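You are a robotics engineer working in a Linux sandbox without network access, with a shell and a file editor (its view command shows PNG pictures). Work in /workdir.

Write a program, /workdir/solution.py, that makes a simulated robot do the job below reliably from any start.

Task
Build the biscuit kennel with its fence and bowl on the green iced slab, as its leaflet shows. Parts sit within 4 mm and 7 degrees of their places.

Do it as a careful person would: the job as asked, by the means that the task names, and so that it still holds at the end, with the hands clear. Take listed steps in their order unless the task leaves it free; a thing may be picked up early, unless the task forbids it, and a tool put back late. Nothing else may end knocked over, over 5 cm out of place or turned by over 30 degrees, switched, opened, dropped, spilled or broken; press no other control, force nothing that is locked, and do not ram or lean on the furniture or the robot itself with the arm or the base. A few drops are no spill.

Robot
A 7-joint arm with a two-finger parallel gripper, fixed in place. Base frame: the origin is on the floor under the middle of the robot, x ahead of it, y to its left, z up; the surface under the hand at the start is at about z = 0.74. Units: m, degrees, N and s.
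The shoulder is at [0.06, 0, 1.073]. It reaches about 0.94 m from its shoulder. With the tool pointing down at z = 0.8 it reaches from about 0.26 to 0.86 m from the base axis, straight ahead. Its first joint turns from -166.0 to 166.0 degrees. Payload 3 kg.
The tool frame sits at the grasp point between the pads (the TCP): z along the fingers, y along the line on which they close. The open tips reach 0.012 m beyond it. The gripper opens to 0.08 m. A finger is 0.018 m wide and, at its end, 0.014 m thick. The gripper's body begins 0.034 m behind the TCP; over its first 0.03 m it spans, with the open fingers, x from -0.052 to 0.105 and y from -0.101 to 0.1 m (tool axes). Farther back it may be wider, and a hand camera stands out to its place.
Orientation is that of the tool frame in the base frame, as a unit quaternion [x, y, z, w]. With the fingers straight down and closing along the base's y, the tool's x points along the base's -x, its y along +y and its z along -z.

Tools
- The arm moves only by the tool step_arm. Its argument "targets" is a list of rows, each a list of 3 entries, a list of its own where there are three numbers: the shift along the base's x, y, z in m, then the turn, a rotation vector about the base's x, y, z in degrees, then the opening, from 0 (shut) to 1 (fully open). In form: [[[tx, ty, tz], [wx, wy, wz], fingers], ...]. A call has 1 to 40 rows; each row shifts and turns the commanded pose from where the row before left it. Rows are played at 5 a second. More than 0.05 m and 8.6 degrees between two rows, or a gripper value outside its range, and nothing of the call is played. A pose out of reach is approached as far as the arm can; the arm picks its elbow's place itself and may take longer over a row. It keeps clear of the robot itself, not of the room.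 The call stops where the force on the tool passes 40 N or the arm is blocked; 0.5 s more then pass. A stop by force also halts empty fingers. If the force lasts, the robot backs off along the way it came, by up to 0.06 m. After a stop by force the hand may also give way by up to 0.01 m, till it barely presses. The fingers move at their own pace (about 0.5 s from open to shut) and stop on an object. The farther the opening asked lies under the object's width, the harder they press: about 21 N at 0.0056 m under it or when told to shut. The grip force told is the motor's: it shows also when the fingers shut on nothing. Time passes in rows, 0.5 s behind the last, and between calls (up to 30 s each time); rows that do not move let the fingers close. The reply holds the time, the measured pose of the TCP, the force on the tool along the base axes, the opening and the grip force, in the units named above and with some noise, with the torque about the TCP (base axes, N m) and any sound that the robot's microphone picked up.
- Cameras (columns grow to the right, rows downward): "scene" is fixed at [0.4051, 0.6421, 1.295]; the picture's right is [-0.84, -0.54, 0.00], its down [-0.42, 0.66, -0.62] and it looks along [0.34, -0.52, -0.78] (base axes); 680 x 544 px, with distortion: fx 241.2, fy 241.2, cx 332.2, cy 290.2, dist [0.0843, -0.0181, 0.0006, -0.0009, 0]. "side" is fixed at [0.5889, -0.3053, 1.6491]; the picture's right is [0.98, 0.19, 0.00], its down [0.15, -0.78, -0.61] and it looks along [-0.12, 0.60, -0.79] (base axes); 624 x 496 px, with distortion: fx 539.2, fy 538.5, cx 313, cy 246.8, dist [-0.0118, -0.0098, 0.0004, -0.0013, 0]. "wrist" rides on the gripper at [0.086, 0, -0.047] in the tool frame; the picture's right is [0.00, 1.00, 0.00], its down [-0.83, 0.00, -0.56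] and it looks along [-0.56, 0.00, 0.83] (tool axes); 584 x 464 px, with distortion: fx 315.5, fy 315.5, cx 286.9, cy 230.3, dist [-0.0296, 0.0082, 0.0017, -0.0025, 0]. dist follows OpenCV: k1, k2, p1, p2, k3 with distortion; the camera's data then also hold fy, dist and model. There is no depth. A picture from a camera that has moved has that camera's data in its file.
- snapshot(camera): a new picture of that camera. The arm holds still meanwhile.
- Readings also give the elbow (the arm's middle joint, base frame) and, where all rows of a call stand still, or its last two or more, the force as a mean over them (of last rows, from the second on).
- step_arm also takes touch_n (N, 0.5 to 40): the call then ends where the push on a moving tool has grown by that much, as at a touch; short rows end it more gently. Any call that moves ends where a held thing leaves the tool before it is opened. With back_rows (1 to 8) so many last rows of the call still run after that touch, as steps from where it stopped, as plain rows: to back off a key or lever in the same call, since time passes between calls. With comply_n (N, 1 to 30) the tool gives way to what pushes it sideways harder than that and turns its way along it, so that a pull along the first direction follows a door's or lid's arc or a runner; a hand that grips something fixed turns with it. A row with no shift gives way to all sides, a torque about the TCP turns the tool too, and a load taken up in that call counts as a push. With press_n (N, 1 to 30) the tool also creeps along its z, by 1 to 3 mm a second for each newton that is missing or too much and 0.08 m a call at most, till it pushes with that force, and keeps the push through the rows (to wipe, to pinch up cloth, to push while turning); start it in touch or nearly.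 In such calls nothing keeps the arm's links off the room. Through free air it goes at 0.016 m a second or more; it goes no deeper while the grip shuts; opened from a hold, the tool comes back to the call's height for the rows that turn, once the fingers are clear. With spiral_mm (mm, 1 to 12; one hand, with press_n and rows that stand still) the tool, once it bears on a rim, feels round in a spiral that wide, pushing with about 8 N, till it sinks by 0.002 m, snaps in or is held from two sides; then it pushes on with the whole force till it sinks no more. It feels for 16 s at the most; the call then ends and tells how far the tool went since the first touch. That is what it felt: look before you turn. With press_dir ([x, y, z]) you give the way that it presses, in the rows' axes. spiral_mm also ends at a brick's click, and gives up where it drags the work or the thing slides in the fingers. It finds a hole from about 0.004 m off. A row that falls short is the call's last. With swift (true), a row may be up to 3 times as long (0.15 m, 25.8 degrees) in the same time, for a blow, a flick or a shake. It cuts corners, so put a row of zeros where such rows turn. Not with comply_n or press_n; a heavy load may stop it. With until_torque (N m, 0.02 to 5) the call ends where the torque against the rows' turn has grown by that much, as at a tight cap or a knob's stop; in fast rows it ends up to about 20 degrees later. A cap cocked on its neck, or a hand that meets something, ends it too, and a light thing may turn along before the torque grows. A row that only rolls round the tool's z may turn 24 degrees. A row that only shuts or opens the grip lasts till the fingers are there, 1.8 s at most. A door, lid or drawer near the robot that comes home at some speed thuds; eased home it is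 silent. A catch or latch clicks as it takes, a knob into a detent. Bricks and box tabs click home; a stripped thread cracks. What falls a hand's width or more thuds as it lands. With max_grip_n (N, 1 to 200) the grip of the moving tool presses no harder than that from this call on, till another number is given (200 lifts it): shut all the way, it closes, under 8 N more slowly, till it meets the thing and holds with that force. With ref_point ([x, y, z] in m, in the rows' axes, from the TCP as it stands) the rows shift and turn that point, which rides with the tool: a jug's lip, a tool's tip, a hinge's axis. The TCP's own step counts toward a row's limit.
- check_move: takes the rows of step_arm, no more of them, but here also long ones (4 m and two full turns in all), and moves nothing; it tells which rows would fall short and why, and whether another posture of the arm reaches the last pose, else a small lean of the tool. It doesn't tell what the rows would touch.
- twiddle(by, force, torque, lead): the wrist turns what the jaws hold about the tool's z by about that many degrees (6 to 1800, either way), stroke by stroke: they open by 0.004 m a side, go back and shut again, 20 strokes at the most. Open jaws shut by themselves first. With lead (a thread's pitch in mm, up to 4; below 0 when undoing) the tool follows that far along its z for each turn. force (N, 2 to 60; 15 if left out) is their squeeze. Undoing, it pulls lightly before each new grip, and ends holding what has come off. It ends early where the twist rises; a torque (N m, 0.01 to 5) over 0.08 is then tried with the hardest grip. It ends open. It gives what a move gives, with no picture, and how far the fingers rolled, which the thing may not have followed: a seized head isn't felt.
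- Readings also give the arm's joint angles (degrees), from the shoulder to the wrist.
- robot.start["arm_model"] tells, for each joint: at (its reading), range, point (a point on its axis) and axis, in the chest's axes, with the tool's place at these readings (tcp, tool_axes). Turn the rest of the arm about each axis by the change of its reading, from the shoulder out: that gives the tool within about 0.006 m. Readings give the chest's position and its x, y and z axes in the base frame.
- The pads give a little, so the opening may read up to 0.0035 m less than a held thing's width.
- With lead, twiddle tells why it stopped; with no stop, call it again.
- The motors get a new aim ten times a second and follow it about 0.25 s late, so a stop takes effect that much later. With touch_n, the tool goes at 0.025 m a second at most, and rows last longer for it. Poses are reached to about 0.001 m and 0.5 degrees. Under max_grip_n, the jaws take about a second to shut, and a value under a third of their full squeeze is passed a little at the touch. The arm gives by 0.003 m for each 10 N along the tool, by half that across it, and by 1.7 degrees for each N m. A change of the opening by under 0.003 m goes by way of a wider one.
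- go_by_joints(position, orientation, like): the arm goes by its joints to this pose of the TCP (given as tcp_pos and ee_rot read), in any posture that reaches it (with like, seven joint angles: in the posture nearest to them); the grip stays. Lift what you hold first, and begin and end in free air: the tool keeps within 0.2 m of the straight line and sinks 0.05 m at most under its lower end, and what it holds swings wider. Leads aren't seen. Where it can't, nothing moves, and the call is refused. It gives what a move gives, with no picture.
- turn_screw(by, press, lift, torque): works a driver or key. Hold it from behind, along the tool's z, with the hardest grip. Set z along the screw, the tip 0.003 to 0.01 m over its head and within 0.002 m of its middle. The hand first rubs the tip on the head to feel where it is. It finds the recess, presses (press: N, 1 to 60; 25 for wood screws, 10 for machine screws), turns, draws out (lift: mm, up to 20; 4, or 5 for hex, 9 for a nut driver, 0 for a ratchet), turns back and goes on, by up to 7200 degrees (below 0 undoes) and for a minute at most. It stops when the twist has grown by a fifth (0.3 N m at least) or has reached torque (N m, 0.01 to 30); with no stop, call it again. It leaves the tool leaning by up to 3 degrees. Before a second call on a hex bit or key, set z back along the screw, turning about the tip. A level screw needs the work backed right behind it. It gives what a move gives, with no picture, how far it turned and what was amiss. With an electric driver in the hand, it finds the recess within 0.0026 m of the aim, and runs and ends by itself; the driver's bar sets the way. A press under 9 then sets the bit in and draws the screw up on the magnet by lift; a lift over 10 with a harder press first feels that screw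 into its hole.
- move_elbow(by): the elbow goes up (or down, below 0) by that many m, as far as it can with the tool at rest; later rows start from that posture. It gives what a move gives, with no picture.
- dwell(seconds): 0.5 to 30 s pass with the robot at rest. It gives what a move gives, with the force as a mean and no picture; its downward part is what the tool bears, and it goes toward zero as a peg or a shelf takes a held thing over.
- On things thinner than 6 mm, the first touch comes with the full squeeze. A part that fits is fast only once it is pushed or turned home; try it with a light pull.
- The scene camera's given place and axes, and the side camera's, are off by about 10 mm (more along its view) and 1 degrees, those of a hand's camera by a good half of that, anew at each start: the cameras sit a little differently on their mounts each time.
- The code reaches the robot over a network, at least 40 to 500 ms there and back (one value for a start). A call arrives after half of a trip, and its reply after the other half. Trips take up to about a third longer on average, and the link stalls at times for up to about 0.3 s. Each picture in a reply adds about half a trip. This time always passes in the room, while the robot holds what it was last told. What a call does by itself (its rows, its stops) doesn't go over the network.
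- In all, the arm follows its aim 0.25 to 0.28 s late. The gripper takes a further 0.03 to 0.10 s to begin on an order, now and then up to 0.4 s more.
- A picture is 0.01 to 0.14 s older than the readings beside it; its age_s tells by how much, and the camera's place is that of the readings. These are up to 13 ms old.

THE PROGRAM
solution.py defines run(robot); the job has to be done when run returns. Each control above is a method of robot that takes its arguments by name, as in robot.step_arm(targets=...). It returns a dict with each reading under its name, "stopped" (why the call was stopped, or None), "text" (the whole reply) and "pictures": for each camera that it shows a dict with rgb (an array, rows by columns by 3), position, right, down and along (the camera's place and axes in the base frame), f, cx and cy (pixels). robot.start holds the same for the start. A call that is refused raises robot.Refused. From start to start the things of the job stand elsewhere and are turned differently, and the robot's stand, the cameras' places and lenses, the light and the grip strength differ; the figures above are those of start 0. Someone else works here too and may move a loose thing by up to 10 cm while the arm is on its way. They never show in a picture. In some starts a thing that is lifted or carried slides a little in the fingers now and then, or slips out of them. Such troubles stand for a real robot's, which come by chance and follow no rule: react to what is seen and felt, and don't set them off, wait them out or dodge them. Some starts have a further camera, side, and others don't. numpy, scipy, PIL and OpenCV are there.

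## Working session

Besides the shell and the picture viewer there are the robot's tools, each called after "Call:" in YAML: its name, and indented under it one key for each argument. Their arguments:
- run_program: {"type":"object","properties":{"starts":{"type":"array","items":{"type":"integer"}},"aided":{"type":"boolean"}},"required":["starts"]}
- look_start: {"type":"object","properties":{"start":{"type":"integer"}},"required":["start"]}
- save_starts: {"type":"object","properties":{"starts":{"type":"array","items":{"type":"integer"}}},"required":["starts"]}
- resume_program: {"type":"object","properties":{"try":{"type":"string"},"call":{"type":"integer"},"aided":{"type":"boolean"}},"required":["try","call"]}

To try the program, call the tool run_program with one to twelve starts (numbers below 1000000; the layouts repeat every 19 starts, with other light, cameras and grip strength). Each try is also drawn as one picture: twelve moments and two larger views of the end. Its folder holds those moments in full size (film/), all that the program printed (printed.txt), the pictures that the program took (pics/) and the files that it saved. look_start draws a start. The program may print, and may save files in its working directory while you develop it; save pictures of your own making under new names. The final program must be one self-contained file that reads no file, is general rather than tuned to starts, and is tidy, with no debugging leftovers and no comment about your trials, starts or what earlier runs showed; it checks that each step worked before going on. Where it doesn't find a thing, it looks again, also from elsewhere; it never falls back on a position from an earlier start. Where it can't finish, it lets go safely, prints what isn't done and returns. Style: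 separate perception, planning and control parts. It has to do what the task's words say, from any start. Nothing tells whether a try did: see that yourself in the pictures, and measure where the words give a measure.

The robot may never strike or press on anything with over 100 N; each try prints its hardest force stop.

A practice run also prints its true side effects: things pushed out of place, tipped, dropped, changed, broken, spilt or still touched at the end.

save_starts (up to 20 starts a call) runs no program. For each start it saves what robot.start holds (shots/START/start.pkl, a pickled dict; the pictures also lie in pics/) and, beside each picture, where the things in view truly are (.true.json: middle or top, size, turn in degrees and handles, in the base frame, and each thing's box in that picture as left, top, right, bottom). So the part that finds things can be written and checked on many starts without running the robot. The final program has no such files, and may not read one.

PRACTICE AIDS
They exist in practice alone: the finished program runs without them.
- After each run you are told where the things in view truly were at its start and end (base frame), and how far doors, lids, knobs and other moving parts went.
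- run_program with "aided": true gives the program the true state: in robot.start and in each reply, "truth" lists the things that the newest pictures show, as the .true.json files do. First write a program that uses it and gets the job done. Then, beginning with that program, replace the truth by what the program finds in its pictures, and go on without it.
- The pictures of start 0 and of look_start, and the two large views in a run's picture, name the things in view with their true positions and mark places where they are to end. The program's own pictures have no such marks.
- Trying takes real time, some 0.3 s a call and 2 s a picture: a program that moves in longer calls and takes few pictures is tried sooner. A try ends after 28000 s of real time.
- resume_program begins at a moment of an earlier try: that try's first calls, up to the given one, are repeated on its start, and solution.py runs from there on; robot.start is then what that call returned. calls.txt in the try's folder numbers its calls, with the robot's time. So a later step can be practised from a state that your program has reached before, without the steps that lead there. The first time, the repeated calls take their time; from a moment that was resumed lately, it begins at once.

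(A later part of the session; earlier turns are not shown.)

```bash
cd /workdir/dev; cat src/40_control.py src/50_job.py
```

```text
# ======================================================================================================================
# Control
# ======================================================================================================================

GIVE = 0.5                          # by how many mm the arm yields to each newton from below


class Arm:
    """Moves the tool through poses in the board frame, and keeps track of the pose that the robot was last told."""

    def __init__(self, robot, reach):
        self.robot, self.reach = robot, reach
        self.read(robot.start)
        self.told, self.grip = self.reading, self.opening

    def read(self, reply):
        self.reading = frame(Rotation.from_quat(reply['ee_rot']).as_matrix(), np.array(reply['tcp_pos']) * 1000)
        self.opening = reply['opening'] * 1000
        self.joints = reply['joint angles']
        self.force = np.array(reply['wrist_force']) @ self.reach.board[:3, :3]

    @property
    def pose(self):
        return inverse(self.reach.board) @ self.reading

    @property
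    def aim(self):
        return inverse(self.reach.board) @ self.told

    def send(self, rows, **options):
        """Plays rows of a shift and a turn each, in the base frame.  Returns why the robot stopped early, if it did."""
        share = float(np.clip(self.grip / 80, 0, 1))
        targets = [[(row[:3] / 1000).round(4).tolist(), row[3:].tolist(), share] for row in rows]
        try:
            reply = self.robot.step_arm(targets=targets, **options)
        except self.robot.Refused as refusal:
            raise Trouble(f'a move was refused ({refusal})') from None
        self.read(reply)
        return reply['stopped'] or ''

    def play(self, poses, touch=None):
        """Goes through the poses, one to a row.  With a touch force it stops at a touch, and tells if it did."""
        for first in range(0, len(poses), 40):
            told, rows = self.told, []
            for pose in poses[first:first + 40]:
                rows.append(difference(told, self.reach.board @ pose).round(1))
                told = frame(turn(*rows[-1][3:])[:3, :3] @ told[:3, :3], told[:3, 3] + rows[-1][:3])
            stop, self.told = self.send(rows, **({'touch_n': touch} if touch else {})), told
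            if touch and 'as was asked' in stop:
                self.told = self.reading
                return True
            error = difference(self.told, self.reading)
            if stop or length(error[:3]) > 12 or length(error[3:]) > 6:
                self.told = self.reading
                raise Trouble(stop or 'the arm fell short')
        return False

    def creep(self, end, step, touch=None):
        """Goes straight to a pose at an even pace."""
        start, change = self.aim, difference(self.aim, end)
        count = int(np.ceil(max(length(change[:3]) / step, length(change[3:]) / 4, 1)))
        return self.play([frame(turn(*change[3:] * n / count)[:3, :3] @ start[:3, :3],
                                start[:3, 3] + change[:3] * n / count) for n in range(1, count + 1)], touch)

    def feel(self, end, step=4.0):
        """Goes straight to a pose through what should be free air, ready to stop if it is not."""
        if self.creep(end, step, touch=5):
            raise Trouble('something is in the way')

    def settle(self, pose):
        """Goes to a pose nearby, and takes out the error that the readings show there."""
        for _ in range(4):
            self.feel(pose, 3)
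            error = difference(self.told, self.reading)
            self.told = frame(turn(*error[3:] / 2)[:3, :3] @ self.told[:3, :3], self.told[:3, 3] + error[:3] / 2)
            if length(error[:3]) < 0.7 and length(error[3:]) < 0.5:
                break

    def press(self, force):
        """Presses down while giving way to the sides, so that a chamfer can lead a part in, and then eases off."""
        stop = self.send(np.zeros((18, 6)), press_n=force, press_dir=[0, 0, -1], comply_n=1)
        self.told = self.reading if stop else move(z=-GIVE * self.force[2]) @ self.reading
        if stop:
            raise Trouble(stop)
        self.play([self.pose])

    def raise_elbow(self):
        """Brings the elbow back to the top, where the planner takes it to be, once it has swung aside."""
        if abs(self.joints[2]) > 25:
            with suppress(self.robot.Refused):
                self.read(self.robot.move_elbow(by=0.2))

    def untangle(self):
        """Takes the arm up and back to the posture that it began in, if it has wound itself into another."""
        if abs(self.joints[4]) < 110 and abs(self.joints[2]) < 70:
            return
        for _ in range(12):
            with suppress(Trouble):
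                self.rise(max(self.aim[2, 3], 280), 20)
                break
        start = self.robot.start
        if self.pose[2, 3] > 220:
            with suppress(self.robot.Refused):
                self.read(self.robot.go_by_joints(position=start['tcp_pos'], orientation=start['ee_rot'],
                                                  like=start['joint angles']))
                self.told = self.reading

    def rise(self, height, step=5.0, touch=None):
        """Goes straight up or down to a height of the tool."""
        return self.creep(self.reach.drawn_in(move(z=height - self.aim[2, 3]) @ self.aim, 2), step, touch)

    def back_off(self):
        self.creep(self.reach.drawn_in(self.aim @ move(z=-30), 3), 5)

    def set_fingers(self, opening):
        self.grip = opening
        self.play([self.aim] * 2)


# ======================================================================================================================
# The job
# ======================================================================================================================

SURFACE = 740.0                     # rough height of the table in the base frame
# Looks, each as the point looked at, the heading and the lean of the tool, and its height.
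SLAB_LOOKS = [((-40, 50), 135, 20, 150), ((-30, 55), 180, -12, 165), ((40, 55), 180, 18, 150),
              ((60, 45), 90, -18, 170), ((-20, 45), 45, 0, 150), ((30, 55), 0, 18, 150)]
TABLE_LOOKS = [((330, 80), 10, 0, 165), ((320, 40), 75, -5, 165), ((300, -100), 50, -5, 160), ((190, -120), 0, -10, 150),
               ((50, -120), 0, -12, 150), ((-90, -120), 10, -12, 150), ((-230, -135), 15, -8, 160),
               ((-240, -10), 0, 0, 180), ((-230, 75), 20, 0, 190), ((-310, -120), 90, -5, 150),
               ((-280, 115), 180, 0, 185), ((-290, 20), 180, 0, 180), ((-300, -65), 180, -5, 170),
               ((-320, -150), 170, -8, 165), ((-150, -120), 170, -12, 150), ((0, -120), 170, -12, 150),
               ((150, -110), 150, -10, 150)]
# Shifts to try where a part does not go in: along the camera's line of sight, where it is least sure, and across it.
NUDGES = [(0, 0), (0, 0), (-2.5, 0), (2.5, 0), (0, 2.5), (0, -2.5), (0, 0), (-3, 2.5), (3, -2.5), (-3, -2.5), (3, 2.5),
          (-5, 0), (5, 0)]
LOOKING_HEIGHT = 170
TRIES = 12                          # moves to spend on one seat


class Scout:
    """Takes the hand about to look, and keeps track of where the parts are."""

    def __init__(self, robot, arm, planner, seats):
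        self.robot, self.arm, self.planner, self.seats = robot, arm, planner, seats
        self.reach, self.eye = arm.reach, Eye(robot, arm)
        self.things = []
        self.held = None            # the thing in the fingers, with its pose in the tool frame
        self.unseen = 0             # how many parts the last search over the whole table did not find
        self.misses = 0             # how many close looks in a row have not found their part
        self.sweeps = itertools.cycle(((30, -15), (-25, 0), (12, 15), (-10, -10)))

    @property
    def missing(self):
        return len(self.seats) - len(self.things) - bool(self.held)

    def travel(self, tool):
        opening = max(self.arm.opening, self.arm.grip)
        self.arm.play(self.planner.route(self.arm.aim, tool, Obstacles(self.things), opening, self.held,
                                         22 if self.held else 36))
        if far_apart(self.arm.aim, tool, 1, 1):
            self.arm.feel(tool)

    def look_at(self, spot, heading, lean, height):
        target = np.r_[spot, ground(*spot)]
        self.travel(self.planner.viewpoint(target, heading, lean, height, Obstacles(self.things)))
        self.arm.raise_elbow()
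        return self.eye.look()

    def find_slab(self):
        """Sets the board frame roughly, from the first pictures or else from a sweep over the table."""
        lawn = SURFACE - TABLE + LAWN
        for picture in self.robot.start['pictures'].values():
            if (board := spot_slab(View(picture), lawn)) is not None:
                self.reach.board = board
                return
        for sweep in (0, 35, 70, -35, -70):
            place = apply(turn(z=sweep + bearing(self.robot.start['tcp_pos'])), (520, 0, SURFACE + 330))
            self.arm.play(self.planner.line(self.arm.aim, pointing(place, bearing(place))))
            for view in (self.eye.look(), View(self.robot.snapshot(camera='scene')['pictures']['scene'])):
                if (board := spot_slab(view, lawn)) is not None:
                    self.reach.board = board
                    return
        raise Trouble('the green slab is nowhere to be seen')

    def look_over_slab(self):
        """Measures the slab's place and the camera's mount, and returns the views that it took for that."""
        self.find_slab()
        for extra in (0, 30, 60):
            view = self.look_at(LAWN_MIDDLE, 90, 0, 260 + extra)
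            if (board := spot_slab(view, self.reach.board[2, 3] + LAWN)) is not None:
                self.reach.board = board
            views = [self.look_at(spot, heading, lean, height + extra) for spot, heading, lean, height in SLAB_LOOKS]
            self.eye.balance(views)
            if self.eye.calibrate(views) > 0.6:
                return views
        raise Trouble('the slab could not be measured')

    def look_over_table(self, sweep=0, extra=0):
        return [self.look_at(spot, np.clip(heading + sweep, -15, 195), lean, height + extra)
                for spot, heading, lean, height in TABLE_LOOKS]

    def look_around(self, spot):
        if self.arm.aim[2, 3] < LOOKING_HEIGHT:
            self.arm.rise(LOOKING_HEIGHT, 15)
        headings = sorted((0, 60, 120, 180), reverse=abs(wrap(split_turn(self.arm.aim)[0] - 180)) < 90)
        return [self.look_at(spot, heading, -10, LOOKING_HEIGHT) for heading in headings]

    def follow_slab(self, views):
        """The slab slides easily.  What is on it goes with it, and the other things stay behind."""
        if any(off_slab(*view.tool[:2, 3]) < 60 for view in views):
            held = [Thing(self.held.kind, views[-1].tool @ self.held.pose)] if self.held else []
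            shift = self.eye.follow_slab(views, self.things + held)
            for thing in self.things:
                if off_slab(*thing.middle[:2]) > 0:
                    thing.pose = inverse(shift) @ thing.pose

    def review(self, views):
        """Brings what is known about the parts into line with the views."""
        self.follow_slab(views)
        self.things = Stocktaking(views, self.seats).take(self.things)
        self.unseen = min(self.unseen, self.missing)
        if DEBUG: print('   review', self.missing, [show(t) for t in self.things if t.quality < SURE])

    def take_stock(self):
        """Measures the slab, and finds the parts."""
        views = self.look_over_slab() + self.look_over_table()
        self.eye.calibrate(views)
        self.review(views)
        if self.missing:
            self.review(views + self.look_over_table(*next(self.sweeps)))
        self.unseen = self.missing

    def search(self, *spots, everywhere=False):
        """Looks around the spots, and then all over the table if a part has gone missing."""
        views = [view for spot in spots for view in self.look_around(spot)]
        self.review(views)
        if self.missing > (0 if everywhere else self.unseen):
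            self.review(views + self.look_over_table(*next(self.sweeps)) + self.look_around(KENNEL[:2, 3])
                        + self.look_around(BOWL_RING))
            self.unseen = self.missing

    def examine(self, thing, lookouts, spread):
        """Measures a thing from two poses.  The less a part has shown itself before, the less is asked of the views."""
        views, others, least = [], [BOARD, SLAB] + without(self.things, thing), FOUND / (1 + self.misses)
        self.misses += 1
        for tool, share in zip(lookouts, (0.5, 1)):
            if far_apart(self.arm.aim, tool, 1, 1):
                self.arm.feel(tool)
            views.append(self.eye.look())
            self.follow_slab(views)
            seen = settled(refine(thing, views, others, spread))
            if DEBUG: print('     examine', show(seen), np.round(thing.off(seen.pose), 1))
            if min(seen.quality, judge(seen, views[-1:], others, slack=1.2)) < share * least:
                raise Trouble(f'the {thing.kind.name} is not where it was')
        thing.pose, thing.quality, self.misses = seen.pose, seen.quality, 0

    def regard_held(self):
        """Measures how the part lies in the fingers."""
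        view = self.eye.look()
        self.follow_slab([view])
        seen = refine_held(self.held, view, [BOARD, SLAB] + self.things)
        if DEBUG: print('     held', difference(self.held.pose, seen.pose), round(seen.quality, 2))
        if seen.quality > FOUND:
            self.held = seen


class Builder:
    """Moves the parts to their seats one by one, and puts right what goes wrong on the way."""

    def __init__(self, robot):
        self.reach, self.seats = Reach(robot.start), leaflet()
        self.arm, self.planner = Arm(robot, self.reach), Planner(self.reach)
        self.scout = Scout(robot, self.arm, self.planner, self.seats)
        self.hold = None            # the last one that the fingers took

    def empty_seats(self):
        return [seat for seat in self.seats if not any(map(seat.takes, self.scout.things))]

    def carried(self):
        """The held part as it is in the room."""
        return Thing(self.scout.held.kind, self.arm.pose @ self.scout.held.pose)

    def gripping(self):
        return abs(self.arm.opening - (self.hold.width - 1)) < 2.5 + self.hold.width / 25

    def check_grip(self):
        if not self.gripping():
            raise Trouble(f'the {self.scout.held.kind.name} does not sit in the fingers')

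    # ---- Handling one part

    def approach(self, plan):
        """Looks closely at the part, and tells whether the plan still holds."""
        arm, thing = self.arm, plan.thing
        tool = thing.pose @ plan.pick
        lookouts = self.planner.lookouts(tool, plan.opening, Obstacles(self.scout.things))
        arm.grip = plan.opening
        self.scout.travel(lookouts[0])
        arm.raise_elbow()
        self.scout.examine(thing, lookouts, (4, 4, 2, 3, 3, 4))
        return not far_apart(tool, thing.pose @ plan.pick, 5, 8) and not (plan.seat and plan.seat.takes(thing))

    def grasp(self, plan):
        arm, thing = self.arm, plan.thing
        tool, self.hold = thing.pose @ plan.pick, plan.hold
        arm.settle(self.reach.drawn_in(tool @ move(z=-30), 3))
        if arm.creep(tool, 3, touch=4):
            if DEBUG: print('     touched', difference(tool, arm.pose))
            if far_apart(tool, arm.pose, 2.5, 3):
                raise Trouble(f'the fingers touched something on their way to the {thing.kind.name}')
            arm.creep(arm.aim @ move(z=-0.5), 1)
        arm.set_fingers(0)
        if DEBUG: print('     gripped', arm.opening, arm.force, difference(tool, arm.pose))
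        if not self.gripping():
            raise Trouble(f'the fingers have not closed on the {thing.kind.name}')
        self.scout.things.remove(thing)
        self.scout.held = Thing(thing.kind, inverse(arm.pose) @ tool @ inverse(plan.hold.pose))

    def lift(self):
        """Lifts the held part a little.  One that sticks is worked loose by twisting it, or else left where it is."""
        arm, start = self.arm, self.arm.aim
        for _ in range(3):
            if not arm.rise(start[2, 3] + 20, 3, touch=5):
                return
            angle = self.planner.wiggle(self.carried(), arm.aim, arm.opening, self.scout.things)
            if DEBUG: print('     stuck', angle, arm.force, difference(start, arm.pose))
            for way in (1, -1, -1, 1) * 2:
                stroke = move(z=float(arm.force[2] > -5)) @ turn(z=way * angle)
                arm.creep(about(self.carried().middle, stroke) @ arm.aim, 1)
        arm.rise(start[2, 3], 1.5, touch=3)
        raise Trouble(f'the {self.let_go().kind.name} is stuck')

    def carry(self, place, places):
        """Brings the held part over a place, or over a better one if it has slid in the fingers.  Returns that."""
        scout = self.scout
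        for _ in range(3):
            before = scout.held.pose
            scout.travel(self.reach.drawn_in(move(z=scout.held.kind.entry + 12) @ place @ inverse(before), 3))
            self.check_grip()
            scout.regard_held()
            if not far_apart(before, scout.held.pose, 4, 5):
                return place
            if (place := self.planner.place_for(scout.held, self.hold, places, scout.things)) is None:
                break
        raise Trouble(f'the {scout.held.kind.name} has slid too far in the fingers')

    def insert(self, place, drop):
        """Lowers the held part into its seat.  Where it stays on a rim, it is tried a little to the side."""
        arm, kind = self.arm, self.scout.held.kind
        for nudge in NUDGES:
            tool, height = place @ inverse(self.scout.held.pose), kind.entry
            tool = move(*apply(turn(z=split_turn(tool)[0]), (*nudge, 0))) @ tool
            arm.settle(move(z=height) @ tool)
            arm.rise(tool[2, 3] - (0 if drop else 4), 1.5, touch=3.5)
            for _ in range(4):
                self.check_grip()
                before, (*aside, height) = height, difference(tool, arm.pose)[:3]
                if DEBUG: print('     touch', nudge, round(height, 1), difference(tool, arm.pose), arm.force)
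                if height < 1.8:
                    return
                if not kind.snug or height > before - 1.2 or length(aside) > 4:
                    break
                arm.press(6)
            arm.rise(tool[2, 3] + kind.entry, 3)
            self.scout.regard_held()
        raise Trouble(f'the {kind.name} does not go in')

    def set_down(self, place):
        """Lowers the held part onto a free place until it touches."""
        tool = place @ inverse(self.scout.held.pose)
        self.arm.settle(move(z=14) @ tool)
        self.arm.rise(tool[2, 3] - 6, 1.5, touch=3)

    def let_go(self):
        """Opens the fingers and draws them back.  Returns the part, which is then among the things in the room."""
        thing, self.scout.held = self.carried(), None
        self.scout.things.append(thing)
        self.arm.set_fingers(self.hold.leaving)
        self.arm.back_off()
        return thing

    def move_part(self, plan):
        """Carries out a transfer, and measures where the part has ended."""
        self.grasp(plan)
        self.lift()
        place, drop = self.carry(plan.place, plan.places), plan.seat.drop if plan.seat else 0
        if plan.seat:
            self.insert(place, drop)
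        else:
            self.set_down(place)
        tool = self.arm.aim
        thing = self.let_go()
        thing.pose = move(z=-drop) @ place
        lookouts = self.planner.lookouts(tool, self.arm.grip, Obstacles(self.scout.things))
        self.scout.examine(thing, lookouts[::-1], (2, 2, 1, 2, 2, 2))
        if DEBUG and plan.seat: print('   seated', np.round(thing.off(plan.seat.pose), 1))
        if plan.seat and not plan.seat.takes(thing):
            raise Trouble(f'the {thing.kind.name} does not sit as it should')

    def free_hand(self):
        """Sets down what the fingers hold, at a free place if there is one, and draws them back."""
        arm, scout = self.arm, self.scout
        if scout.held and arm.opening > 2:
            with suppress(Trouble):
                self.lift()
                for stand in scout.held.kind.stands:
                    places = self.planner.parking(self.carried(), stand, scout.things)
                    if (place := self.planner.place_for(scout.held, self.hold, places, scout.things)) is not None:
                        self.set_down(self.carry(place, places))
                        break
        if scout.held and arm.opening > 2:
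            with suppress(Trouble):
                arm.rise(TABLE, 2, touch=2)
            self.let_go()
        else:
            scout.held = None
            if arm.grip == 0:
                arm.set_fingers(min(arm.opening + LEAVING_PLAY, 80))
            arm.back_off()

    # ---- The whole job

    def work_on(self, seat):
        """Makes one move toward filling the seat."""
        scout = self.scout
        if not spare_parts(seat, self.seats, scout.things):
            scout.search(seat.pose[:2, 3], everywhere=True)
            return
        plan = self.planner.next_transfer(seat, self.seats, scout.things)
        if plan is None:
            scout.search(*(part.middle[:2] for part in spare_parts(seat, self.seats, scout.things)))
            return
        if DEBUG: print(f'{seat.name}: {plan.thing.kind.name} {"to seat" if plan.seat else "PARK " + show(Thing(seat.kind, plan.place))} cost {plan.cost:.1f} from {plan.thing.middle} w {plan.hold.width}', *(f'h {split_turn(T)[0]:.0f} lean {length(split_turn(T)[1]):.0f} post {np.round(self.reach.posture(T))}' for T in (plan.thing.pose @ plan.pick, plan.place @ plan.hold.pose)))
        if self.approach(plan):
            self.move_part(plan)

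    def recover(self):
        """Frees the hand after a step has gone wrong, and looks at what has happened."""
        spots = [self.arm.pose[:2, 3]]
        self.arm.untangle()
        self.free_hand()
        if length(self.arm.pose[:2, 3] - spots[0]) > 80:
            spots.insert(0, self.arm.pose[:2, 3])
        self.scout.search(*spots)

    def build(self):
        """Fills the seats in the leaflet's order, until a last look finds them all filled or one of them won't be."""
        self.scout.take_stock()
        tries, upset, inspected = Counter(), False, False
        while max(tries.values(), default=0) < TRIES:
            seat = next(iter(self.empty_seats()), None)
            tries[seat] += 1
            try:
                if upset:
                    self.recover()
                elif seat:
                    self.work_on(seat)
                elif inspected:
                    return
                else:
                    self.scout.search(BOWL_RING, KENNEL[:2, 3])
                upset, inspected = False, not seat and not upset
            except Trouble as trouble:
                print(f'Setback: {trouble}.')
                upset = True

    def withdraw(self):
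        """Leaves the hand empty and well over the work."""
        with suppress(Trouble):
            if self.scout.held or self.arm.grip == 0:
                self.free_hand()
        with suppress(Trouble):
            if self.scout.things:
                self.arm.rise(max(self.arm.aim[2, 3], 260), 15)


def run(robot):
    builder = Builder(robot)
    try:
        builder.build()
    except Trouble as trouble:
        print(f'Giving up: {trouble}.')
    finally:
        builder.withdraw()
    empty = [seat.name for seat in builder.empty_seats()]
    print(f'Not done: {", ".join(empty)}.' if empty else 'The kennel, its bowl and its fence are built.')
```

```bash
cd /workdir/dev; sed -n 1,330p src/20_perception.py
```

```text
# ======================================================================================================================
# Perception
# ======================================================================================================================

# Colours after white balance: ranges of hue, saturation and brightness, each as (none, full, full, none).
ANY = -999, -998, 998, 999
COLOURS = {
    'lawn': [((62, 74, 120, 130), (0.28, 0.4, 2, 3), (0.04, 0.08, 2, 3))],
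    'mint': [((60, 80, 170, 190), (0.09, 0.17, 2, 3), (0.04, 0.08, 2, 3))],
    'biscuit': [((2, 9, 27, 32), (0.58, 0.7, 2, 3), (0.06, 0.12, 2, 3))],
    'cocoa': [((-15, -3, 21, 27), (0.3, 0.42, 2, 3), (0.03, 0.07, 0.5, 0.62))],
    'red': [((-30, -18, 5, 11), (0.4, 0.55, 2, 3), (0.18, 0.3, 2, 3))],
    'pink': [((-50, -38, -6, 2), (0.08, 0.16, 0.62, 0.72), (0.18, 0.28, 2, 3))],
    'carob': [(ANY, ANY, (-2, -1, 0.05, 0.1)), ((-25, -10, 20, 28), (0.12, 0.22, 2, 3), (-2, -1, 0.26, 0.4))],
    'white': [(ANY, (-2, -1, 0.24, 0.36), (0.12, 0.22, 2, 3))],
}
PART_COLOURS = 'mint', 'biscuit', 'cocoa', 'red', 'pink', 'carob'
ICING_GAP = {'mint': 5, 'red': 11, 'biscuit': 4, 'cocoa': 6}      # width of the white stripes in a colour
DEBUG = False
FOUND, SURE, PLAIN = 0.35, 0.72, 0.92       # qualities from which a thing counts as seen, borne out, and beyond doubt


def disc(radius):
    return cv2.getStructuringElement(cv2.MORPH_ELLIPSE, (2 * radius + 1,) * 2)


def sample(image, pixels):
    flat = pixels.reshape(-1, 2).astype(np.float32)
    rows = np.pad(flat, ((0, -len(flat) % 256 + 256), (0, 0))).reshape(-1, 256, 2)
    values = cv2.remap(image, rows, None, cv2.INTER_LINEAR)
    return values.reshape(-1, *image.shape[2:])[:len(flat)].reshape(*pixels.shape[:-1], *image.shape[2:])


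class View:
    """A picture without its distortion.  `given` is the camera's pose as the robot tells it, in the base frame."""

    def __init__(self, picture, opening=0.0, white=(1, 1, 1)):
        self.lens = np.array([[picture['f'], 0, picture['cx']], [0, picture.get('fy', picture['f']), picture['cy']],
                              [0, 0, 1]], float)
        self.size = picture['rgb'].shape[1::-1]
        source, _ = cv2.initUndistortRectifyMap(self.lens, np.array(picture.get('dist', np.zeros(5)), float), None,
                                                self.lens, self.size, cv2.CV_32FC2)
        self.valid = ((source > 2) & (source < np.subtract(self.size, 3))).all(axis=2).astype(np.uint8)
        rgb = cv2.remap(picture['rgb'].astype(np.float32) / 255, source, None, cv2.INTER_CUBIC,
                        borderMode=cv2.BORDER_REPLICATE)
        self.rgb = cv2.GaussianBlur(rgb.clip(0, 1), (0, 0), 0.7) / np.float32(white)
        self.given = frame(np.array([picture['right'], picture['down'], picture['along']]).T,
                           np.array(picture['position']) * 1000)
        self.opening, self.shades = opening, {}
        self.camera = self.tool = None              # in the board frame, once that is known

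    def project(self, points):
        """Pixels of points that are given in the camera's frame."""
        return points[..., :2] / np.maximum(points[..., 2:], 1) * np.diag(self.lens)[:2] + self.lens[:2, 2]

    def shows(self, pixels):
        return sample(self.valid, pixels) > 0

    def shade(self, colour, distance=None):
        """How much each pixel is of a colour.  With a distance, stripes that are seen from there are filled in."""
        gap = int(ICING_GAP.get(colour, 0) * self.lens[0, 0] / distance / 2 + 0.7) if distance else 0
        if (colour, gap) in self.shades:
            return self.shades[colour, gap]
        if gap:
            shade = self.shade(colour)
            if colour == 'mint':
                lawn = cv2.morphologyEx(self.shade('lawn'), cv2.MORPH_OPEN, disc(gap + 1))
                shade = cv2.subtract(shade, cv2.multiply(cv2.dilate(lawn, disc(2)), 3))
            shade = cv2.morphologyEx(shade, cv2.MORPH_CLOSE, disc(gap))
        else:
            hue, saturation, value = cv2.split(cv2.cvtColor(self.rgb, cv2.COLOR_RGB2HSV))
            channels = np.where(hue > 270, hue - 360, hue), saturation, value
            shade = 255 * np.max([np.min([np.minimum(ramp(c, a, b), ramp(c, e, d))
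                                          for c, (a, b, d, e) in zip(channels, ranges)], axis=0)
                                  for ranges in COLOURS[colour]], axis=0)
        self.shades[colour, gap] = shade.astype(np.uint8)
        return self.shades[colour, gap]

    def steep(self):
        """The pixels that look almost straight down, where a post's white top hides its stripes."""
        columns, rows = np.meshgrid(*((np.arange(n) - self.lens[k, 2]) / self.lens[k, k] for k, n in enumerate(self.size)))
        return -(np.dstack([columns, rows, np.ones_like(rows)]) @ self.camera[2, :3]) > 0.9 * np.sqrt(1 + columns ** 2 + rows ** 2)

    def covered(self, things, margin=0):
        """The pixels on which the things appear."""
        mask = np.zeros_like(self.valid)
        for thing in things:
            for solid in thing.kind.solids:
                corners = apply(inverse(self.camera) @ thing.pose, solid.corners)
                if corners[:, 2].min() > 10:
                    cv2.fillConvexPoly(mask, cv2.convexHull(self.project(corners).round().astype(np.int32)), 1)
        return cv2.dilate(mask, disc(margin)) > 0

    def hides(self, points, things):
        return hidden(self.camera[:3, 3], points, things + fingers(self.tool, self.opening))


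def hidden(eye, points, things):
    """Which of the points lie behind the things, seen from the eye."""
    behind = np.zeros(len(points), bool)
    for thing in things:
        local = inverse(thing.pose)
        start = apply(local, eye)
        rays = apply(local, points) - start
        span = np.linalg.norm(rays, axis=1)
        rays /= span[:, None]
        for solid in thing.kind.solids:
            middle = solid.middle - start
            near = np.flatnonzero(~behind & (middle @ middle - (rays @ middle) ** 2 < solid.radius ** 2))
            if len(near):
                slope = rays[near] @ solid.planes[:, :3].T + 1e-9
                cross = -(solid.planes[:, :3] @ start + solid.planes[:, 3] + 0.1) / slope
                enter = np.where(slope < 0, cross, 0).max(axis=1)
                leave = np.where(slope > 0, cross, np.inf).min(axis=1)
                behind[near] = np.minimum(leave, span[near] - 1.5) > enter
    return behind


@dataclass
class Edges:
    """Points on a thing's outline in one view, and where the picture has an edge for each."""
    points: np.ndarray              # in the thing's frame
    normals: np.ndarray             # outward, in the picture
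    pixels: np.ndarray
    weights: np.ndarray             # zero where there is none


def outline(view, kind, pose):
    """Points along the outline of a thing at a pose in the camera's frame, with their normals and their solids."""
    covered, found = {}, []
    for number, solid in enumerate(kind.solids):
        corners = apply(pose, solid.corners)
        if corners[:, 2].min() < 10:
            continue
        pixels = view.project(corners)
        start = cv2.convexHull(pixels.astype(np.float32), returnPoints=False)[:, 0]
        end = np.roll(start, -1)
        mask = covered.setdefault(solid.group, np.zeros_like(view.valid))
        cv2.fillConvexPoly(mask, np.round(pixels[start] * 16).astype(np.int32), 1, shift=4)
        sides = pixels[end] - pixels[start]
        spans = np.linalg.norm(sides, axis=1)
        marks = np.r_[0, np.cumsum(spans)]
        along = np.arange(1.25, marks[-1], 2.5)
        side = np.searchsorted(marks, along) - 1
        share = (along - marks[side]) / spans[side]
        near, far = share * corners[start[side], 2], (1 - share) * corners[end[side], 2]
        share = (near / (near + far))[:, None]
        points = solid.corners[start[side]] * (1 - share) + solid.corners[end[side]] * share
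        found.append(np.c_[points, sides[side, ::-1] * (1, -1) / spans[side, None], np.full(len(side), number)])
    found = np.vstack(found + [np.zeros((0, 6))])
    points, normals, numbers = found[:, :3], found[:, 3:5], found[:, 5].astype(int)
    pixels = view.project(apply(pose, points))
    keep = view.shows(pixels + 3 * normals) & view.shows(pixels - 3 * normals)
    groups = np.array([solid.group for solid in kind.solids])[numbers]
    for group, mask in covered.items():
        keep &= (groups != group) | (sample(mask, pixels + 2 * normals) == 0)
    return points[keep], normals[keep], numbers[keep]


def find_edges(view, thing, pose, reach, others):
    """For each visible point of the outline, the best edge within `reach` mm that has the right colour inside it."""
    kind = thing.kind
    points, normals, numbers = outline(view, kind, pose)
    visible = ~view.hides(apply(view.camera @ pose, points), others + [Thing(kind, view.camera @ pose)])
    points, normals, numbers = points[visible], normals[visible], numbers[visible]
    distance = length(apply(pose, kind.middle))
    steps = int(2 * max(reach * view.lens[0, 0] / distance, 2))
    offsets = np.arange(-steps - 8, steps + 9) / 2
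    pixels = view.project(apply(pose, points))
    lines = pixels[:, None] + offsets[:, None] * normals[:, None]
    aside = normals[:, None, ::-1] * (1, -1)
    left, right = sample(view.rgb, lines + aside), sample(view.rgb, lines - aside)
    profile = (left + right) / 2
    brightness = 0.25 + profile[:, 1:-1].max(axis=2)
    rise = np.linalg.norm(profile[:, 2:] - profile[:, :-2], axis=2)
    slant = np.linalg.norm(left - right, axis=2)[:, 1:-1] / 2
    shade = np.zeros(lines.shape[:2], np.float32)
    colours = np.array([solid.colour for solid in kind.solids])[numbers]
    for colour in set(colours):
        shade[colours == colour] = sample(view.shade(colour, distance), lines[colours == colour]) / 255
    if kind.colour != 'lawn':
        shade[colours == 'white'] *= 1 - sample(view.shade(kind.colour, distance), lines[colours == 'white']) / 255
    at = np.arange(8, len(offsets) - 8)
    inside = np.mean([shade[:, at - k] for k in (3, 5, 7)], axis=0)
    outside = np.mean([shade[:, at + k] for k in (3, 5, 7)], axis=0)
    before, peak, after = rise[:, at - 2], rise[:, at - 1], rise[:, at]
    strength = ramp(peak / brightness[:, at - 1], 0.015, 0.1) + peak
    score = (strength * inside * (1 - (0.65 if reach <= 2 else 0.95) * outside) * ramp(slant[:, at - 1] / (peak + 1e-6), 0.8, 0.4)
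             * (peak >= before) * (peak > after))
    rows, best = np.arange(len(points)), (score * (1 - 0.4 * (offsets[at] / (steps / 2)) ** 2)).argmax(axis=1)
    before, peak, after = before[rows, best], peak[rows, best], after[rows, best]
    shift = offsets[at][best] + (0.25 * (before - after) / np.minimum(before - 2 * peak + after, -1e-6)).clip(-0.5, 0.5)
    return Edges(points, normals, pixels + shift[:, None] * normals, ramp(score[rows, best], 0.05, 0.6))


def misfit(view, edges, pose):
    return ((view.project(apply(pose, edges.points)) - edges.pixels) * edges.normals).sum(axis=1)


def adjust(thing, views, seen_at, spread, reaches, others):
    """The numbers x, each within about its spread of zero, for which the poses seen_at(view, x) match the pictures."""
    x, prior = np.zeros(len(spread)), np.diag(1 / np.square(spread, dtype=float))
    for reach in reaches:
        found = [find_edges(view, thing, seen_at(view, x), reach, others) for view in views]
        weights = np.concatenate([edges.weights * 30 / (30 + edges.weights.sum()) for edges in found])
        scale = np.concatenate([np.full(len(edges.weights), max(0.6, 0.3 * reach * view.lens[0, 0] / length(
            apply(seen_at(view, x), thing.kind.middle)))) for view, edges in zip(views, found)])

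        def errors(values):
            return np.concatenate([misfit(view, edges, seen_at(view, values)) for view, edges in zip(views, found)])

        start, error = x, errors(x)
        slopes = np.array([errors(x + step) - error for step in np.eye(len(x)) * 0.01]).T / 0.01
        for _ in range(6):
            trust = weights / (1 + ((error + slopes @ (x - start)) / scale) ** 2) ** 2 / (1.5 * scale) ** 2
            weighted = slopes.T * trust
            x = start - np.linalg.solve(weighted @ slopes + prior, weighted @ error + prior @ start)
    return x


def colouring(thing, views, others):
    """For the points of the thing's body that the views can see, how much they show its colour."""
    core, others, shades = apply(thing.pose, thing.kind.core), others + [Thing(thing.kind.trim, thing.pose)], [[]]
    for view in views:
        pixels = view.project(apply(inverse(view.camera), core))
        shade = view.shade(thing.kind.colour, length(thing.middle - view.camera[:3, 3]))
        shades.append(sample(shade, pixels[view.shows(pixels) & ~view.hides(core, others)]) / 255)
    return np.concatenate(shades)


def judge(thing, views, others, slack=0.6):
    """How well the pictures show the thing at its pose: by its colour, and by edges along all sides of its outline."""
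    edged, counts = [0], [0.01]
    for view in views:
        pose = inverse(view.camera) @ thing.pose
        edges = find_edges(view, thing, pose, 2, others)
        limit = np.maximum(1.2, slack * view.lens[0, 0] / apply(pose, edges.points)[:, 2])
        met = edges.normals[(edges.weights > 0.1) & (abs(misfit(view, edges, pose)) < limit)]
        edged.append(np.trace(np.linalg.solve(edges.normals.T @ edges.normals + np.eye(2), met.T @ met)) / 2)
        counts.append(len(edges.weights))
    coloured = colouring(thing, views, others)
    usual = {POST: 0.5, STICK: 0.4}.get(thing.kind, 0.75)           # white stripes hardly show on the white board
    return float(coloured.sum() / (len(coloured) + 3) * np.average(edged, weights=counts) / usual)


def supported(thing, others):
    """Whether the thing could rest at its pose: not sunk into the ground, and borne on all sides of its middle."""
    cloud = apply(thing.pose, thing.kind.cloud)
    gaps = np.min([cloud[:, 2] - TABLE] + [other.distance(cloud) for other in others], axis=0)
    feet = cloud[gaps < 3, :2] - apply(thing.pose, thing.kind.core).mean(axis=0)[:2]
    sunk = np.mean(cloud[:, 2] < ground(*cloud[:, :2].T) - 3)
    return sunk < 0.05 and (feet @ lathe([(1, 0)])[:, :2].T).max(axis=0, initial=-99).min() > -3


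def mouth_up(bowl, views):
    """The bowl, turned so that its z axis leaves its mouth: the end that looks much darker inside than at its rim."""
    if bowl.pose[2, 2] < 0:
        bowl = Thing(BOWL, bowl.pose @ about(BOWL.middle, OVERTURNED), bowl.quality)
    rim, mouth = lathe([(13.6, 18), (14.2, 18)]), lathe([(4, 18), (8, 18)])
    votes = 0
    for view, side in itertools.product(views, (1, -1)):
        pose = inverse(view.camera) @ bowl.pose @ (UPRIGHT if side > 0 else about(BOWL.middle, OVERTURNED))
        if angle_between(pose[:3, 2], -pose[:3, 3]) < 60:
            inner, outer = (np.median(sample(view.rgb, view.project(apply(pose, ring)))) for ring in (mouth, rim))
            votes += side * (1 if inner < 0.5 * outer + 0.004 else -1)
    return bowl if votes >= 0 else Thing(BOWL, bowl.pose @ about(BOWL.middle, OVERTURNED), bowl.quality)


def settled(thing):
    """Takes the noise out of the tilt of a thing that rests in one of its usual ways."""
    kind, pose = thing.kind, thing.pose
    if kind.round and abs(pose[2, 2]) < 0.7:
        across = unit(np.cross((0, 0, 1), pose[:3, 2]))
        pose = frame(np.c_[np.cross(across, pose[:3, 2]), across, pose[:3, 2]], pose[:3, 3])
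    for rest, flip in itertools.product(kind.rests + kind.stands[1:2], [UPRIGHT] + kind.flips):
        up = pose[:3, :3] @ (rest @ flip)[2, :3]
        if angle_between(up, (0, 0, 1)) < min(5, 150 / kind.radius):
            pose = about(thing.middle, swing(up, (0, 0, 1))) @ pose
    return Thing(kind, pose, thing.quality)


def refine(thing, views, others, spread=(6, 6, 3, 4, 4, 6), reaches=None, pivot=None, slack=0.6):
    """The thing at the pose near its own that fits the views best.  The spread is given in the pivot's axes."""
    pivot = move(*thing.middle) if pivot is None else pivot
    rest, reaches = inverse(pivot) @ thing.pose, reaches or (3 + thing.kind.radius / 8, 6, 4, 2, 1.5)
    x = adjust(thing, views, lambda view, x: inverse(view.camera) @ pivot @ twist(x) @ rest, spread, reaches, others)
    # The stick's stripes hold the fit wherever it starts along its axis, so the places along there are compared.
    slides = np.linspace(-12, 12, 21) if thing.kind is STICK else [0]
    fits = [Thing(thing.kind, pivot @ twist(x) @ rest @ move(z=slide)) for slide in slides]
    for fit in fits:
        fit.quality = judge(fit, views, others, slack)
    return max(fits, key=lambda fit: fit.quality)


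class Votes:
    """For each cell of the space over the table, what the views say about its colour."""
    CELL, LOW, SHAPE = 3.0, np.array([-444.0, -228.0, TABLE]), (310, 146, 52)

    def __init__(self, views, known):
        self.counts, self.known = np.zeros((*self.SHAPE[::-1], len(PART_COLOURS) + 3), np.uint8), known
        for view in views:
            taken = view.covered(known, 2)
            shades = [(view.shade(colour, view.camera[2, 3] * (0.5 if colour in ('biscuit', 'cocoa') else 1)) > 127)
                      for colour in PART_COLOURS]
            bare = ~np.any(shades, axis=0) & ~taken
            labels = np.dstack([shade & ~taken for shade in shades] + [~bare, bare, bare & ~view.steep()])
            labels = labels * (view.valid * ~view.covered(fingers(view.tool, view.opening)))[..., None]
            grid = view.lens @ (inverse(view.camera) @ move(*self.LOW))[:3] * (self.CELL, self.CELL, self.CELL, 1)
            for z in range(self.SHAPE[2]):
                plane = np.c_[grid[:, :2], grid[:, 2] * z + grid[:, 3]]
                self.counts[z] += cv2.warpPerspective(labels, plane, self.SHAPE[:2],
                                                      flags=cv2.INTER_NEAREST | cv2.WARP_INVERSE_MAP)

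    def cells(self, points):
        """The cells in which points lie, counted from a border of one cell around the space."""
        return np.round((points - self.LOW) / self.CELL + 1).astype(int).clip(0, np.add(self.SHAPE, 1))

    @cached_property
    def tops(self):
        """For each column of cells, the height of the known things around it."""
        tops = np.zeros(np.add(self.SHAPE, 2)[1::-1], np.float32)
        for thing in [SLAB] + self.known:
            points = apply(thing.pose, thing.kind.cloud)
            x, y, _ = self.cells(points).T
            np.maximum.at(tops, (y, x), points[:, 2])
        return cv2.dilate(tops, disc(2))

    def filled(self, colour):
```

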